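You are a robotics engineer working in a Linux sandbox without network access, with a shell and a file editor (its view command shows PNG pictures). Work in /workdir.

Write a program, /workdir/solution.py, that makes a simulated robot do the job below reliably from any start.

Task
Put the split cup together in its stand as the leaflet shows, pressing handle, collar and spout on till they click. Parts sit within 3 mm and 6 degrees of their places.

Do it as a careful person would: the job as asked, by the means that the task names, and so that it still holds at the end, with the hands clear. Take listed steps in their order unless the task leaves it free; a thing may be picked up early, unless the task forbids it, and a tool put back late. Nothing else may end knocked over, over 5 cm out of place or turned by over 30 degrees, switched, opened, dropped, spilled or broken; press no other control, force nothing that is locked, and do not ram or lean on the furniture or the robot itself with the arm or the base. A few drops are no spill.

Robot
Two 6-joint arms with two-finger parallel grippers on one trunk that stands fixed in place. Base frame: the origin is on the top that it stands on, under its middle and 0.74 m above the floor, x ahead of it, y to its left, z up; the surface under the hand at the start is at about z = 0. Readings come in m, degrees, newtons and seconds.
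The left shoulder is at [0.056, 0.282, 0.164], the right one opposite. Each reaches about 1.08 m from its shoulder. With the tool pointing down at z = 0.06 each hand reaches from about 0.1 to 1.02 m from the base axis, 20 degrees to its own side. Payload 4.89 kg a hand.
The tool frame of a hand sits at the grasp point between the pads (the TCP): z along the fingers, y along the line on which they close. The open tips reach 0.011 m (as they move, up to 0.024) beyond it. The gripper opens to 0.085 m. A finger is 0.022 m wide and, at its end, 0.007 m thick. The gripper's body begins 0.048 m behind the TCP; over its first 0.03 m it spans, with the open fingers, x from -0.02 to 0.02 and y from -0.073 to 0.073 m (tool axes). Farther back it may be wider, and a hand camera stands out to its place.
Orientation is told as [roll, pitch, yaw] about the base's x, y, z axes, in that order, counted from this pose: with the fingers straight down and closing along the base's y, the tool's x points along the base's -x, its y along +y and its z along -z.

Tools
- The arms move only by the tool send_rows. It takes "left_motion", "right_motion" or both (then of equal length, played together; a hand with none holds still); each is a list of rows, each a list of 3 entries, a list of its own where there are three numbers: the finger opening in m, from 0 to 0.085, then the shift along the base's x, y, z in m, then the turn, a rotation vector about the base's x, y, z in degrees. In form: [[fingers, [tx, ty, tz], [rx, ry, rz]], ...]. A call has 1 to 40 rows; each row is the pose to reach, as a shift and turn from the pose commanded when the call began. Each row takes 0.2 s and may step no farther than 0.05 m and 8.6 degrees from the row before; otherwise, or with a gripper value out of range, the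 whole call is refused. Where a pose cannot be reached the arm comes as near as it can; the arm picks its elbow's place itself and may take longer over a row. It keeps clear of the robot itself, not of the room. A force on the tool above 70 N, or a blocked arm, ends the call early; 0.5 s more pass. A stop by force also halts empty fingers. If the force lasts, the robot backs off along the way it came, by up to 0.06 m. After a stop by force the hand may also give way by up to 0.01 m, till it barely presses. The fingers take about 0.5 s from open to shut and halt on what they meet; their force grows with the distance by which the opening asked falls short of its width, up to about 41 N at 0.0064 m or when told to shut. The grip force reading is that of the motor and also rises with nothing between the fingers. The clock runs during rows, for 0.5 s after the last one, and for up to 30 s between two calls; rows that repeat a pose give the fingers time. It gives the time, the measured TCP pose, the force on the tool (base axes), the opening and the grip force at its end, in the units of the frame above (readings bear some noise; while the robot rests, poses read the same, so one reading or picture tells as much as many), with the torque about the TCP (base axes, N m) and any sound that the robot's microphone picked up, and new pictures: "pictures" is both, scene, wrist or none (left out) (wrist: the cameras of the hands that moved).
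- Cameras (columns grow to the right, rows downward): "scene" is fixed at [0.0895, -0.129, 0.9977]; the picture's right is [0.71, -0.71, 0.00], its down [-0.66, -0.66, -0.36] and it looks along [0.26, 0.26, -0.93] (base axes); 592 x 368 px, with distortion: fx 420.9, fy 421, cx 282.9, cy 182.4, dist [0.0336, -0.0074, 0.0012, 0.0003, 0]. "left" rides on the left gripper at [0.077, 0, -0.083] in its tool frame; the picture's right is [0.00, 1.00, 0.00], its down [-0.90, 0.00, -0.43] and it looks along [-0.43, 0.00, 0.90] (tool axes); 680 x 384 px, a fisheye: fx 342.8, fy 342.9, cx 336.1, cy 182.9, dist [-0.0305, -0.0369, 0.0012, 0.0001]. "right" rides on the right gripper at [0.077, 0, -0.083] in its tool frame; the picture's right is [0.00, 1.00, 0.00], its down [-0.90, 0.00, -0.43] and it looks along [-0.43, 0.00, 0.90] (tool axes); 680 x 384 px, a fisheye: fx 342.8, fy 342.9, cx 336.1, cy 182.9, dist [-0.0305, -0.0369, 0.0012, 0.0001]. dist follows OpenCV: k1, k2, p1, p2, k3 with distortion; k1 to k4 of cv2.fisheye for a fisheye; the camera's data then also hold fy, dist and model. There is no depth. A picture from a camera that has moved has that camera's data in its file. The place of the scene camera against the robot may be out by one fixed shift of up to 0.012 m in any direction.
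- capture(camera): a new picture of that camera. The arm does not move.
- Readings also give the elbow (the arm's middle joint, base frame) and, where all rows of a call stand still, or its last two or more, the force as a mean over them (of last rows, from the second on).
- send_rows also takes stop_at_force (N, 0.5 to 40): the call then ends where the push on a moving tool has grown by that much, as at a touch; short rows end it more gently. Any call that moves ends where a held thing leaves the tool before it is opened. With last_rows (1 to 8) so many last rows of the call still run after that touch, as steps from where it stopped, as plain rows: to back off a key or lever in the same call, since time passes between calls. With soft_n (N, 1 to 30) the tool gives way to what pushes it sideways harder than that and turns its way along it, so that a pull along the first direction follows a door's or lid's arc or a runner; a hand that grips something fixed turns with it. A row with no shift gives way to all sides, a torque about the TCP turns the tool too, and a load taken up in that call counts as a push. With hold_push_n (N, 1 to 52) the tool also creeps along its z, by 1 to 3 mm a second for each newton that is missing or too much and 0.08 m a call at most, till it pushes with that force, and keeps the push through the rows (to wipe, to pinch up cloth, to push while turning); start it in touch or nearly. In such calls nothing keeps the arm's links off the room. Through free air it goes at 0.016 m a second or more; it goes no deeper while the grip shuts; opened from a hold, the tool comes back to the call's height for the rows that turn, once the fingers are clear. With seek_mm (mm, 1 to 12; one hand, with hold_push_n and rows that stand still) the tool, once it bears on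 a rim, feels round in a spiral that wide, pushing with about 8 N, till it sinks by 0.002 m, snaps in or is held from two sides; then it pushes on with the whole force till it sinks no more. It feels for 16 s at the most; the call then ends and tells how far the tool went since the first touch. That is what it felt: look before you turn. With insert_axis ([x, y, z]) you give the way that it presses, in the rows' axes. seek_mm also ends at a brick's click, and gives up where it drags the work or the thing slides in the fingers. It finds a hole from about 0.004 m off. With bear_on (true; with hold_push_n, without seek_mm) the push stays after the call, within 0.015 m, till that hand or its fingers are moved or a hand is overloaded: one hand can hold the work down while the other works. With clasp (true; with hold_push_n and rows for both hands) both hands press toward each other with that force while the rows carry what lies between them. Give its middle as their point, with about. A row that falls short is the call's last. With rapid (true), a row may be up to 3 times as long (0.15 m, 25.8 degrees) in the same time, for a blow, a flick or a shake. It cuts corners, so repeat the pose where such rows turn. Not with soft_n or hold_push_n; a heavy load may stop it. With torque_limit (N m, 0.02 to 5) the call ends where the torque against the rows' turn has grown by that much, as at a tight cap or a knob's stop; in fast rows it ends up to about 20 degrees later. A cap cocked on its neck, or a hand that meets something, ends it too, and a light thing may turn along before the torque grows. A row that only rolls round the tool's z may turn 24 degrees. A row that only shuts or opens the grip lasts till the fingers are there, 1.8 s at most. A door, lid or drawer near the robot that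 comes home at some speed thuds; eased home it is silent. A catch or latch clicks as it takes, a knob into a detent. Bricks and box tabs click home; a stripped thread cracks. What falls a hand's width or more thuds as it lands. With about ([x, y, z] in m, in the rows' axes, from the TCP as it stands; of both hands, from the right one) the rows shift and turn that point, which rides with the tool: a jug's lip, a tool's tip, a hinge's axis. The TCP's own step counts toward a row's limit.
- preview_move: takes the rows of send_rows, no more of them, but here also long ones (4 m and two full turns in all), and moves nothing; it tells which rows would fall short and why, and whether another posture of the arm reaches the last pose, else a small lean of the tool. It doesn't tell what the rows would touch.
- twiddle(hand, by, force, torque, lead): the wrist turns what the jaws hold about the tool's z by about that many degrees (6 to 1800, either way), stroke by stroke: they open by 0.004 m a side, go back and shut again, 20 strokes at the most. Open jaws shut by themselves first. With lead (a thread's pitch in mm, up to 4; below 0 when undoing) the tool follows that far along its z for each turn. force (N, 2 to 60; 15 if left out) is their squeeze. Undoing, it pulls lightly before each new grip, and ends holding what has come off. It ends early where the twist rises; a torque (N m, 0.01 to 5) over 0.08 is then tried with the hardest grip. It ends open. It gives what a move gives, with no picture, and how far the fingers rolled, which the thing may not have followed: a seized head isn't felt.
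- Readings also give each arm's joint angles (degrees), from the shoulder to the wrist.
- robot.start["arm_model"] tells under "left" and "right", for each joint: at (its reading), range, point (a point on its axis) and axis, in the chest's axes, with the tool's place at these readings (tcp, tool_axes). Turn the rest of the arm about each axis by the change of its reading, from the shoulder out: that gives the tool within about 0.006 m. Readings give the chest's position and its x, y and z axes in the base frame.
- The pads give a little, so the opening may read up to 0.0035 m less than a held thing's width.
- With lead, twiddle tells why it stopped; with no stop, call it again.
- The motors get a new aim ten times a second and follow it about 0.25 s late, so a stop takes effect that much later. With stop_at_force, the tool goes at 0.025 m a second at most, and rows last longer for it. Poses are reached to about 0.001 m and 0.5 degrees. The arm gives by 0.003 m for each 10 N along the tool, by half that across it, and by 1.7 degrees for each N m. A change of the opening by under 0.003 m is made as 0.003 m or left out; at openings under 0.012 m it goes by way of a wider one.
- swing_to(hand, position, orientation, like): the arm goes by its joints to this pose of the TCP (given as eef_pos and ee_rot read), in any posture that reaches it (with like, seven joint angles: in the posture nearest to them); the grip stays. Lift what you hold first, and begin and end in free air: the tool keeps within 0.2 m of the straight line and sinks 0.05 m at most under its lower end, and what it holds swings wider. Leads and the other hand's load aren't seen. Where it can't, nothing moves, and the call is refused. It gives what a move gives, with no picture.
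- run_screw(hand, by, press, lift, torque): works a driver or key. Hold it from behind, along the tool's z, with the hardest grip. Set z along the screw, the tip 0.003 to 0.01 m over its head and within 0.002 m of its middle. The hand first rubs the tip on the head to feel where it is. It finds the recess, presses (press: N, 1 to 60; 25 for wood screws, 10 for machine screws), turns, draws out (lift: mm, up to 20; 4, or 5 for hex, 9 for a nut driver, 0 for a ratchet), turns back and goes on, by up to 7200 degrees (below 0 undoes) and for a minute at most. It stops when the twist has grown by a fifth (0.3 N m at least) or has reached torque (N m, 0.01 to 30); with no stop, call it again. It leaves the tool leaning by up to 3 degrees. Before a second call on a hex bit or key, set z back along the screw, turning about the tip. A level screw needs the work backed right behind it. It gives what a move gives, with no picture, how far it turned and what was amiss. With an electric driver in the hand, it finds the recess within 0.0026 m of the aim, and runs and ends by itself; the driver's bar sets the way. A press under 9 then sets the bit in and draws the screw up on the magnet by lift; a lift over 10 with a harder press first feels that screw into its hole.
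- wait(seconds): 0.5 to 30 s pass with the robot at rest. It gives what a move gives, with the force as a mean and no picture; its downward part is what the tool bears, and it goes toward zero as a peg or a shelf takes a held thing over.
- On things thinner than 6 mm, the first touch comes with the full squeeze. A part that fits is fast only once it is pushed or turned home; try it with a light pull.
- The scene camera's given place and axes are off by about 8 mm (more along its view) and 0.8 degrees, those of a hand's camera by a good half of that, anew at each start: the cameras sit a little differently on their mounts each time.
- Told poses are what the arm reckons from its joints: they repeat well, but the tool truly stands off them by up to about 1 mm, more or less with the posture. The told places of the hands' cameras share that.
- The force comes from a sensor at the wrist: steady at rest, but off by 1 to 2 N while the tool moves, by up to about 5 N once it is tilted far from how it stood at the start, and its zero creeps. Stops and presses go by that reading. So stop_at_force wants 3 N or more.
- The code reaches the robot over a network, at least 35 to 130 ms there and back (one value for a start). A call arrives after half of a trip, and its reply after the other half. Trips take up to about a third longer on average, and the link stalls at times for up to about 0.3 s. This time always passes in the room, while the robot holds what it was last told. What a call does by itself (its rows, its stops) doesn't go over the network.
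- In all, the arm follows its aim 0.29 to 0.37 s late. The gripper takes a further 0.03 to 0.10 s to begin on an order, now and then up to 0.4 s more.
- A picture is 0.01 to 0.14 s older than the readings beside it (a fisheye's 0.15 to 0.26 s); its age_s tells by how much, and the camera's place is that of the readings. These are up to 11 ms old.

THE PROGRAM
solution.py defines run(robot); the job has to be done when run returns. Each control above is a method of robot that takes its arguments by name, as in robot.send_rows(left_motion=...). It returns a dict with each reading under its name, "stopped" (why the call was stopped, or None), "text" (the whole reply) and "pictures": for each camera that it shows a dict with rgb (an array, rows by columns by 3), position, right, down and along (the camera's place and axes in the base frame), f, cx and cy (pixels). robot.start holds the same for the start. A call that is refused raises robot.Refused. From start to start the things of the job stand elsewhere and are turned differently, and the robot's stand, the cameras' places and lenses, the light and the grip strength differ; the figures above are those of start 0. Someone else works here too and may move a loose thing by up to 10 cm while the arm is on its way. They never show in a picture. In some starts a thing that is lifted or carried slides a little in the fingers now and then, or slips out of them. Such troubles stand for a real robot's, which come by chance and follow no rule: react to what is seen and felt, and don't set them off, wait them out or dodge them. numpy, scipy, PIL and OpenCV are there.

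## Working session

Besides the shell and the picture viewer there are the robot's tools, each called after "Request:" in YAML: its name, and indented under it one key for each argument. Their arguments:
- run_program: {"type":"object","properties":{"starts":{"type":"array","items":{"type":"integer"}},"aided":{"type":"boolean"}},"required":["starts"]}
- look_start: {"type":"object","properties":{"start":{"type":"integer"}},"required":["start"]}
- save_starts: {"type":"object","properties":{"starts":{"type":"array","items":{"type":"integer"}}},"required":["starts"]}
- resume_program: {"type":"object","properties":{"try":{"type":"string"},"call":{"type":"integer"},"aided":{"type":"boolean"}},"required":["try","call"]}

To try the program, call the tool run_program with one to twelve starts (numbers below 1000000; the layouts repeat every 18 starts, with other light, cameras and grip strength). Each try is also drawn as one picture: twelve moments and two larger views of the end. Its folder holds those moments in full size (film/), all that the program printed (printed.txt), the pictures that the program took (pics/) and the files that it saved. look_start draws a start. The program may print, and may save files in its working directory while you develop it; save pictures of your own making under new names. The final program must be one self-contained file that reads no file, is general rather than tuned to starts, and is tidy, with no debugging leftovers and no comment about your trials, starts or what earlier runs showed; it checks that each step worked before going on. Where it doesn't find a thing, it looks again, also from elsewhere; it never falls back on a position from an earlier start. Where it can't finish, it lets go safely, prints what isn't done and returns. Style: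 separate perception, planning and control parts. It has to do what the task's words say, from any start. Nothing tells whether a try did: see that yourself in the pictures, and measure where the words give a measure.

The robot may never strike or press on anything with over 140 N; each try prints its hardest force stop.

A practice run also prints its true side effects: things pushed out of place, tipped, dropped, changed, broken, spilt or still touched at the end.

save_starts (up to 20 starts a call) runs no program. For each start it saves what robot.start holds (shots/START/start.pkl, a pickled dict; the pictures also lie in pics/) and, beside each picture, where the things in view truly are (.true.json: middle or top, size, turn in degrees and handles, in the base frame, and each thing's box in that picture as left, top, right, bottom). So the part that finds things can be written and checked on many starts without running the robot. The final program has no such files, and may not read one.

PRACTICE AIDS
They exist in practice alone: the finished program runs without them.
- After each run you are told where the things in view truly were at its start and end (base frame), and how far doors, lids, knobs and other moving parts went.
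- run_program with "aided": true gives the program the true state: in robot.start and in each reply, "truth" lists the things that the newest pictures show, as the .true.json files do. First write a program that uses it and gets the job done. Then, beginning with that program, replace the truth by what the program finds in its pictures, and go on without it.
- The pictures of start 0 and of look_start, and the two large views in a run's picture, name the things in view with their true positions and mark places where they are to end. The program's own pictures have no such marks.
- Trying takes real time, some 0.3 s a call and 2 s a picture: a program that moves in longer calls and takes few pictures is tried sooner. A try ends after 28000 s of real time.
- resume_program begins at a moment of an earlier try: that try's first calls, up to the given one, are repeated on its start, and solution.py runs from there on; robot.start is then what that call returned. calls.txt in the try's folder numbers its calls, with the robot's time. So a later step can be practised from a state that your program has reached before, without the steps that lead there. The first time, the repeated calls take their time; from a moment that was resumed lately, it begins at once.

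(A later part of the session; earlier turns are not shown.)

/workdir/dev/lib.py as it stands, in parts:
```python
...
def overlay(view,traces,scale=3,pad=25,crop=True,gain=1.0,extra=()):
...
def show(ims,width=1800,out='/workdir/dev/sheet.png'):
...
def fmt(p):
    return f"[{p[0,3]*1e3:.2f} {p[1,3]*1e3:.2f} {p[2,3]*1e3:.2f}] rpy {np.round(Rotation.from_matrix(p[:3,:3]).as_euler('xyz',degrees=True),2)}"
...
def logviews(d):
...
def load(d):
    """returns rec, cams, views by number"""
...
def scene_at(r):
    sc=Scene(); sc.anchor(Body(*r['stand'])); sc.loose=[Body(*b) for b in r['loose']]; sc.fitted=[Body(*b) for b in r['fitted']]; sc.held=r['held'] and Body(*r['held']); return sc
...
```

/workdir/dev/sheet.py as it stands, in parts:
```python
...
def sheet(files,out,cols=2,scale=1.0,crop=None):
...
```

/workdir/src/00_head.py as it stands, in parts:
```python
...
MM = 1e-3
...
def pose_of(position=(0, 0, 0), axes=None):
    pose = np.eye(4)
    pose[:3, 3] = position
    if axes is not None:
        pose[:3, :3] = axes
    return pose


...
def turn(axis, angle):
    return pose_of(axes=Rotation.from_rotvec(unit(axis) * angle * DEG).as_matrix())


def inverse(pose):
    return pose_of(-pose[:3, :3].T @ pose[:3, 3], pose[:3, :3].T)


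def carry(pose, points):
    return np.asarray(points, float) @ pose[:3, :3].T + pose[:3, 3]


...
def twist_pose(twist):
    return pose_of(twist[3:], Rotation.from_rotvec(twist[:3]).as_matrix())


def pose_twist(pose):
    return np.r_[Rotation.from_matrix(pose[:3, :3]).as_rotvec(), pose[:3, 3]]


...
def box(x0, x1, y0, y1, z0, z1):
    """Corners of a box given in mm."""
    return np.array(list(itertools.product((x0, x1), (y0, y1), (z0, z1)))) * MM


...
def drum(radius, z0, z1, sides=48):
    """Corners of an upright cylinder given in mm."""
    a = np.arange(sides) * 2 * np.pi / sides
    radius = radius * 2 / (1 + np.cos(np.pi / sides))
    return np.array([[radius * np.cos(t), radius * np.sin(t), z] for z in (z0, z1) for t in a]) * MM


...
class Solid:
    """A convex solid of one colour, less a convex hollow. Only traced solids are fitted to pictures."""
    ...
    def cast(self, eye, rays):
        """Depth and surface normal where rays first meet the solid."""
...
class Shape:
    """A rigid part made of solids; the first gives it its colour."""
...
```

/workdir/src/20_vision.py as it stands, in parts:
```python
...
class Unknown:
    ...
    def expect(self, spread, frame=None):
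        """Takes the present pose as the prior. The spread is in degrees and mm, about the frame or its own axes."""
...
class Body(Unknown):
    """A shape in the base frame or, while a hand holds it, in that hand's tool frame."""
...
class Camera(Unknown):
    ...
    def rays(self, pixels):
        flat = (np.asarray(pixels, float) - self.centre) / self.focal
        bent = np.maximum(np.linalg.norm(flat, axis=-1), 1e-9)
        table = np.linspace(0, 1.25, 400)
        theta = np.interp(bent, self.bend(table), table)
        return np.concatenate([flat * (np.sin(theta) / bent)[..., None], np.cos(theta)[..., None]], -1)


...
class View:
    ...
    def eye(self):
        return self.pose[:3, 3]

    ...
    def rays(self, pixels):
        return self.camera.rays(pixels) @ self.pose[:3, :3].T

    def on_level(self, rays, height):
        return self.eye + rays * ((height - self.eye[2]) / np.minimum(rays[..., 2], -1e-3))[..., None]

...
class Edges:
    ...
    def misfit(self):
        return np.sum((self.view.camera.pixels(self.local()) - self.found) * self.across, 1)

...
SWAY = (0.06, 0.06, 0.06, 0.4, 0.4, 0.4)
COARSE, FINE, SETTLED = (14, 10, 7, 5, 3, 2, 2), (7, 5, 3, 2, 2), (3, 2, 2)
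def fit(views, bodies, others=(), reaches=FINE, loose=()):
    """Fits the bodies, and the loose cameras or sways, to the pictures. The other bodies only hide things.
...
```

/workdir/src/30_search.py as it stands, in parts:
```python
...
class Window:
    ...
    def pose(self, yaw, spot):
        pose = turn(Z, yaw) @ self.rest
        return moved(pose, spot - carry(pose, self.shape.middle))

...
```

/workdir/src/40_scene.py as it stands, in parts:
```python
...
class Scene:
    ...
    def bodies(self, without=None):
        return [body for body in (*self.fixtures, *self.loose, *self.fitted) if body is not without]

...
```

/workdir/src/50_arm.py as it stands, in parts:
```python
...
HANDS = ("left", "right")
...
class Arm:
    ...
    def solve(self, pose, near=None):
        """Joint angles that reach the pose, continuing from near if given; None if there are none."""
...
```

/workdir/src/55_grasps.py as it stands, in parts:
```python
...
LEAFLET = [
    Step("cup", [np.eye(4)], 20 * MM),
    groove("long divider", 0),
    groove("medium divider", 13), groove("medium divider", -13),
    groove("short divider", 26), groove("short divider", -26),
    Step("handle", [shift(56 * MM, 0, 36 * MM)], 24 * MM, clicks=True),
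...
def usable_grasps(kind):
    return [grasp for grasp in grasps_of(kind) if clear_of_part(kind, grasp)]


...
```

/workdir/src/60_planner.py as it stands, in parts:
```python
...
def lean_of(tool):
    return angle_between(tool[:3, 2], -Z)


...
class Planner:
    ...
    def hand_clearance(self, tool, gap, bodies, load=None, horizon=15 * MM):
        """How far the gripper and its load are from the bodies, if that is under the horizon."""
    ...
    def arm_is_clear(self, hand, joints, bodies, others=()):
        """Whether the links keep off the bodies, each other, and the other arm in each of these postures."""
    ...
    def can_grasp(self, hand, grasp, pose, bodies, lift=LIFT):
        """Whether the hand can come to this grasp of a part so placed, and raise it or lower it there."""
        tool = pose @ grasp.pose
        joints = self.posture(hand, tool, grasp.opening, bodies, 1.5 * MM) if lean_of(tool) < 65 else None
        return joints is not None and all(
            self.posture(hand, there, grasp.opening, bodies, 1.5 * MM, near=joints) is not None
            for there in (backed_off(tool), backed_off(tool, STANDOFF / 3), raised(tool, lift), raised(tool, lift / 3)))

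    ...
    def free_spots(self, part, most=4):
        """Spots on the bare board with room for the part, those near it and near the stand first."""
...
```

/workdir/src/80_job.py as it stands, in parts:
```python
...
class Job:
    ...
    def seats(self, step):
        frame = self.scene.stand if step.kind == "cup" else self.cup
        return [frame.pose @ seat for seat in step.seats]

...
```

View /workdir/dev/sheet.png

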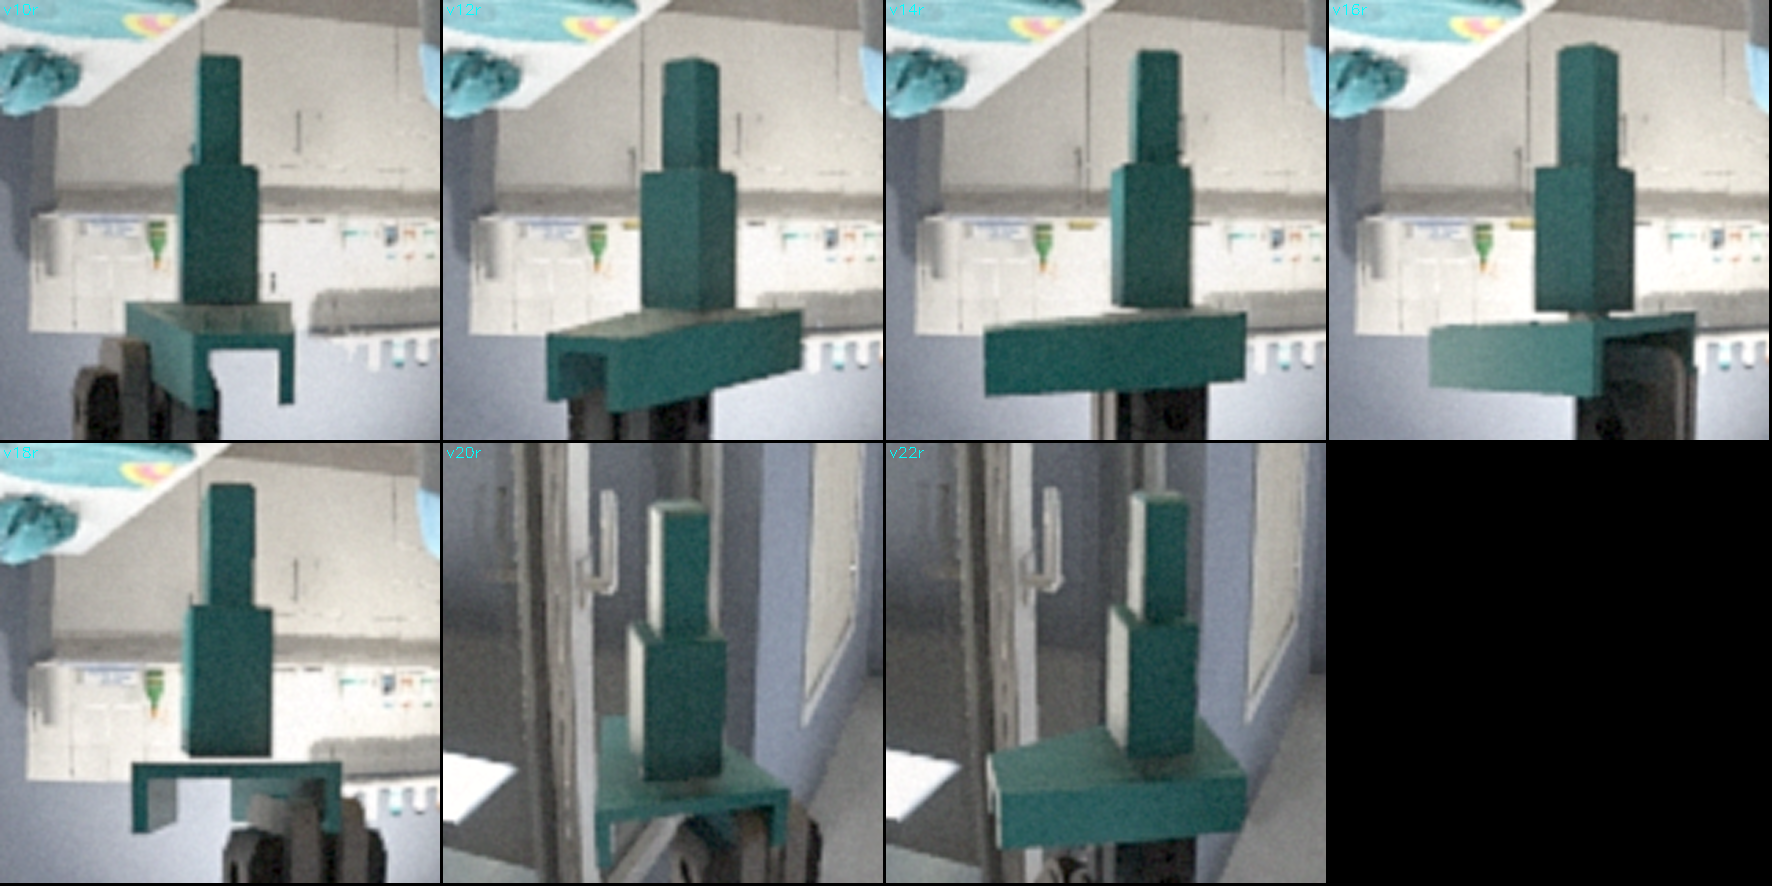

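```bash
cd /workdir; cat > dev/d10.py <<'E'
exec(open('/workdir/dev/lib.py').read())
rec,cams,V=load('runs/011_start0')
from scipy.optimize import least_squares
def joint(make,dims,views,body,rounds=3):
    keys=list(dims); d=np.array([dims[k] for k in keys],float); d0=d.copy()
    sw=[v.sway.expect(3*np.array(SWAY)) for v in views if v.camera.hand!=body.hand]
    for it in range(rounds):
        body.shape=make(dict(zip(keys,d))); tr=fit(views,[body],[],FINE if it==0 else SETTLED,sw)
        base=body.shape; r0=np.concatenate([e.misfit() for e in tr]); w=np.concatenate([e.weight for e in tr]); J=[]
        for k in range(len(keys)):
            dd=d.copy(); dd[k]+=1e-4; s=make(dict(zip(keys,dd)))
            if s.points.shape!=base.points.shape or np.abs(s.points-base.points).max()>1e-5: dd[k]-=2e-4; s=make(dict(zip(keys,dd)))
            body.shape=s; J.append((np.concatenate([e.misfit() for e in tr])-r0)/(dd[k]-d[k]))
        body.shape=base; U=[body]+sw
        for u in U:
            p0=u.pose.copy()
            for k in range(6):
                t=np.zeros(6); t[k]=1e-6; u.pose=p0@twist_pose(t); J.append((np.concatenate([e.misfit() for e in tr])-r0)/1e-6)
            u.pose=p0
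        J=np.array(J).T; st=block_diag(np.eye(len(keys))/4,*[u.stiffness for u in U]); off=np.concatenate([d-d0]+[pose_twist(inverse(u.prior)@u.pose) for u in U]); x=np.zeros(J.shape[1])
        for tol in (2,1.2,.8,.8):
            ww=w/(1+((r0+J@x)/tol)**2)**2; N=J.T@(J*ww[:,None])+st; x=np.linalg.solve(N,-J.T@(ww*r0)-st@off)
        d=d+x[:len(keys)]
        for i,u in enumerate(U): u.pose=u.pose@twist_pose(x[len(keys)+6*i:len(keys)+6*i+6])
    body.shape=make(dict(zip(keys,d))); tr=fit(views,[body],[],(2,2),sw); sd=np.sqrt(np.diag(np.linalg.inv(N)))
    print(body.kind,fmt(body.pose),'support %.2f'%body.support); print('  ',', '.join(f'{k}={v:.2f}({s:.2f})' for k,v,s in zip(keys,d,sd))); return tr
def tro(D,inner):
    t=D['w']*inner
    return np.array([[x, side*(half-t), z+rise] for x,half,rise in ((D['xb'],D['hb'],0),(D['xt'],D['ht'],D['rise'])) for side in(-1,1) for z in (D['z0']+D['f']*inner,D['z1'])])*MM
def make(D): return Shape(Solid(tro(D,0),'teal',tro(D,1)),Solid(box(D['s0'],D['s1'],-D['sy'],D['sy'],D['sz0'],D['sz1']),'teal'),Solid(box(-D['px'],D['px'],-D['py'],D['py'],0,D['sz0']),'teal'))
r=[r for k,r in rec if k=='gauge_held'][1]; b=Body(*r['held']).expect((2,4,2,3,2,3))
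views=[V[n] for n in (9,10,12,14,16,18,20,22)]
tr=joint(make,dict(xb=14.7,xt=-33.1,hb=18.9,ht=9,rise=4.05,z0=52.5,z1=65.6,w=3,f=3,s0=-7,s1=7,sy=7.85,sz0=24,sz1=52,px=4.6,py=4.6),views,b,4)
show([overlay(v,tr,3) for v in views])
r=[r for k,r in rec if k=='gauge_held' and r['held'][0]=='collar'][1]; b=Body(*r['held']).expect((2,2,2,3,2,3))
views=[V[n] for n in (26,27,29,31,33,35,37,39)]
def make(D): return Shape(Solid(drum(D['r'],D['h0'],D['h']),'teal',drum(D['ri'],D['h0'],D['h'])),Solid(drum(D['r2'],0,D['h0']),'teal',drum(D['rs'],0,D['h0'])))
tr=joint(make,dict(r=47.8,r2=47.81,h0=8,h=16,ri=34.7,rs=43.8),views,b,4)
show([overlay(v,[],3,crop=False,gain=1.5)[200:900,600:1500] for v in views[-2:]]+[overlay(v,tr,3,gain=1.5) for v in views[-3:]],out='/workdir/dev/sheet2.png')
E
OMP_NUM_THREADS=1 python3 dev/d10.py
```

```text
spout [-4.03 -13.87 84.78] rpy [179.84   0.76 -11.59] support 0.71
   xb=14.21(0.35), xt=-33.69(0.40), hb=19.04(0.10), ht=9.08(0.12), rise=4.06(0.35), z0=52.39(0.22), z1=65.37(0.25), w=3.03(0.14), f=2.94(0.13), s0=-7.36(0.23), s1=6.44(0.22), sy=7.57(0.08), sz0=23.78(0.20), sz1=51.92(0.22), px=4.47(0.10), py=4.46(0.08)
collar [0.51 -39.52 33.32] rpy [-179.84    0.1  -179.89] support 0.73
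   r=48.21(0.14), r2=48.10(0.14), h0=8.20(0.15), h=15.66(0.08), ri=34.34(0.11), rs=45.39(0.18)
```

View /workdir/dev/sheet2.png

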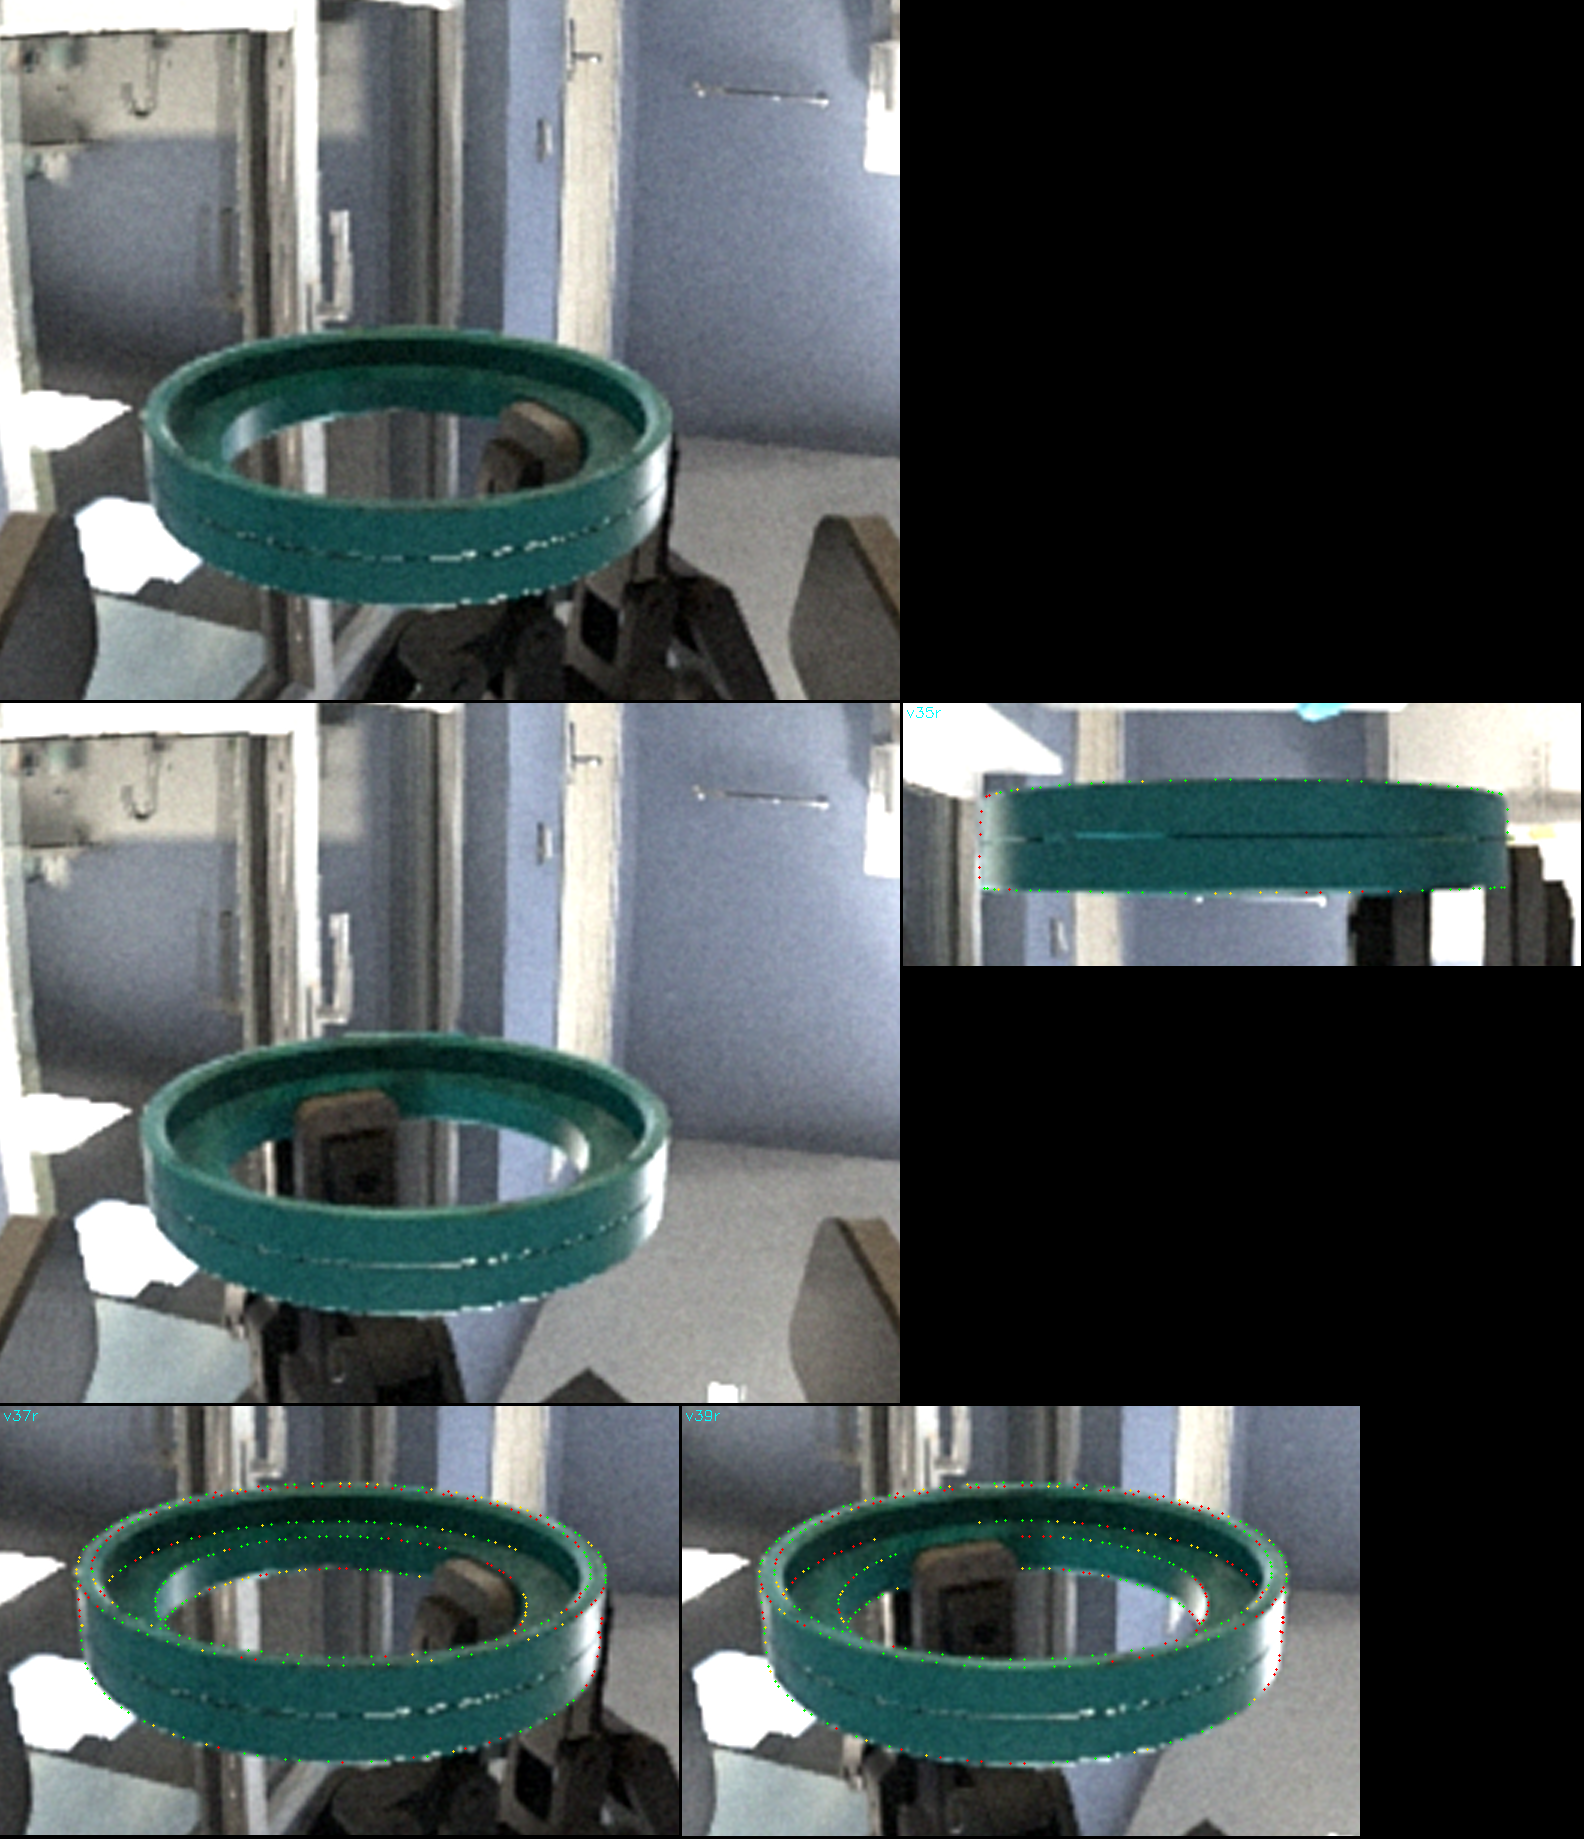

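```bash
cd /workdir; cat >> dev/lib.py <<'E'
def job_at(d,r,rec=None):
    rec=rec or pickle.load(open(d+'/rec.pkl','rb'))
    class R: start=rec[0][1]
    J=Job(R); sc=scene_at(r); J.scene=J.planner.scene=sc; J.cup=next((b for b in sc.fitted if b.kind=='cup'),None)
    for h in J.cameras: J.cameras[h].pose=r['mounts'][h]
    return J
E
cat > dev/d9.py <<'E'
exec(open('/workdir/dev/lib.py').read())
rec,cams,V=load('runs/010_start0')
r=[r for k,r in rec if k=='track'][-2]
J=job_at('',r,rec); P=J.planner
part=[b for b in J.scene.loose if b.kind=='handle'][0]; bodies=J.scene.bodies(part)
tg=J.cup.pose@LEAFLET[6].seats[0]
for g in usable_grasps('handle'):
    s=''
    for h in HANDS:
        for pose in (part.pose,tg):
            t=pose@g.pose; j=P.arms[h].solve(t)
            s+=' | %s lean %3d ik %d arm %d hand %5.1f ok %d'%(h[0],lean_of(t),j is not None,j is not None and P.arm_is_clear(h,j,bodies),P.hand_clearance(t,g.opening,bodies)/MM,P.can_grasp(h,g,pose,bodies))
    if lean_of(part.pose@g.pose)<65 and lean_of(tg@g.pose)<65: print(np.round(g.pose[:3,3]*1e3),s)
print(P.free_spots(part))
E
OMP_NUM_THREADS=1 python3 dev/d9.py
```

```text
[44. 18. 14.]  | l lean  44 ik 1 arm 1 hand   1.1 ok 0 | l lean  44 ik 1 arm 1 hand   3.5 ok 1 | r lean  44 ik 0 arm 0 hand   1.1 ok 0 | r lean  44 ik 1 arm 1 hand   3.5 ok 1
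[44. 18. 14.]  | l lean  44 ik 1 arm 1 hand   1.1 ok 0 | l lean  44 ik 1 arm 1 hand   3.5 ok 1 | r lean  44 ik 0 arm 0 hand   1.1 ok 0 | r lean  44 ik 1 arm 1 hand   3.5 ok 1
[44. 20.  9.]  | l lean  29 ik 1 arm 1 hand   1.2 ok 0 | l lean  59 ik 1 arm 1 hand   5.1 ok 1 | r lean  29 ik 1 arm 1 hand   1.2 ok 0 | r lean  59 ik 1 arm 1 hand   5.1 ok 1
[44. 20.  9.]  | l lean  29 ik 1 arm 1 hand   1.2 ok 0 | l lean  59 ik 1 arm 1 hand   5.1 ok 1 | r lean  29 ik 1 arm 1 hand   1.2 ok 0 | r lean  59 ik 1 arm 1 hand   5.1 ok 1
[44. 18.  7.]  | l lean  44 ik 1 arm 1 hand   1.1 ok 0 | l lean  44 ik 1 arm 1 hand   3.5 ok 1 | r lean  44 ik 0 arm 0 hand   1.1 ok 0 | r lean  44 ik 1 arm 1 hand   3.5 ok 1
[44. 18.  7.]  | l lean  44 ik 1 arm 1 hand   1.1 ok 0 | l lean  44 ik 1 arm 1 hand   3.5 ok 1 | r lean  44 ik 0 arm 0 hand   1.1 ok 0 | r lean  44 ik 1 arm 1 hand   3.5 ok 1
[44. 20.  2.]  | l lean  29 ik 1 arm 1 hand   1.1 ok 0 | l lean  59 ik 1 arm 1 hand   5.1 ok 1 | r lean  29 ik 1 arm 1 hand   1.1 ok 0 | r lean  59 ik 1 arm 1 hand   5.1 ok 1
[44. 20.  2.]  | l lean  29 ik 1 arm 1 hand   1.1 ok 0 | l lean  59 ik 1 arm 1 hand   5.1 ok 1 | r lean  29 ik 1 arm 1 hand   1.1 ok 0 | r lean  59 ik 1 arm 1 hand   5.1 ok 1
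[]
```

```bash
cd /workdir; cat > dev/d9.py <<'E'
exec(open('/workdir/dev/lib.py').read())
im=np.full((600,1800,3),255,np.uint8)
def plot(c,col,k):
    l=np.log(np.maximum(c,0)+6); x=(l[:,0]-l[:,1]); y=(l[:,2]-l[:,1])
    for a,b in zip(x,y): cv2.circle(im,(int(k*600+50+a*500),int(50-b*400)),1,col,-1)
for k,runs in enumerate([['010_start0'],['005_start19','005_start20','005_start21','005_start22','005_start24','005_start25'],['005_start26','005_start28','005_start29','005_start31','005_start33','005_start35']]):
  for d in runs:
    if d[:3]=='010':
        rec,cams,V=load('runs/'+d); vs=[V[n] for n in (1,5,6,7,56,57,60,63)]; T=V[1].truth
    else:
        log,cams,V=logviews('runs/'+d); vs=[v for n,v in V.items() if n=='over2r']; T=log['over2']['truth']
    st=[t for t in T if t['name']=='cup stand'][0]; S=pose_of([*st['centre'][:2],0.023])@turn(Z,-90)
    B=[Body('board',S),Body('stand',S)]+[Body(t['name'],pose_of([*t['centre'][:2],0.009])@turn(Z,-90)) for t in T if 'divider' in t['name']]
    rng=np.random.default_rng(0)
    for v in vs:
        px=np.stack(np.meshgrid(np.arange(100,580,2),np.arange(5,300,2)),-1).reshape(-1,2); rays=v.rays(px); dep,n,col,own=v.cast(rays,B+v.grippers); P=v.eye+rays*dep[:,None]
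        c=cv2.GaussianBlur(v.rgb,(0,0),.8)[px[:,1],px[:,0]]; G=carry(inverse(S),v.on_level(rays,0))
        er=lambda m: cv2.erode(m.reshape(148,240).astype(np.uint8),np.ones((2,2),np.uint8)).ravel()>0
        for m,cc in (((own==0)&(P[:,2]<0.01),(200,200,0)),((own<0)&(np.abs(G[:,0])<0.55)&(G[:,1]>-0.2)&(G[:,1]<0.2),(0,160,0)),((own==0)&(P[:,2]>0.012),(0,0,0)),(col=='orange',(0,100,255)),(col=='pink',(255,0,255))):
            i=np.flatnonzero(er(m)); plot(c[rng.permutation(i)[:120]],cc,k)
  for a in np.arange(0,1.1,0.2): cv2.line(im,(int(k*600+50+a*500),0),(int(k*600+50+a*500),600),(190,190,190)); cv2.line(im,(k*600,int(50+a*400)),(k*600+600,int(50+a*400)),(190,190,190))
cv2.imwrite('dev/sheet.png',im)
E
OMP_NUM_THREADS=1 python3 dev/d9.py
```

```text
(no output)
```

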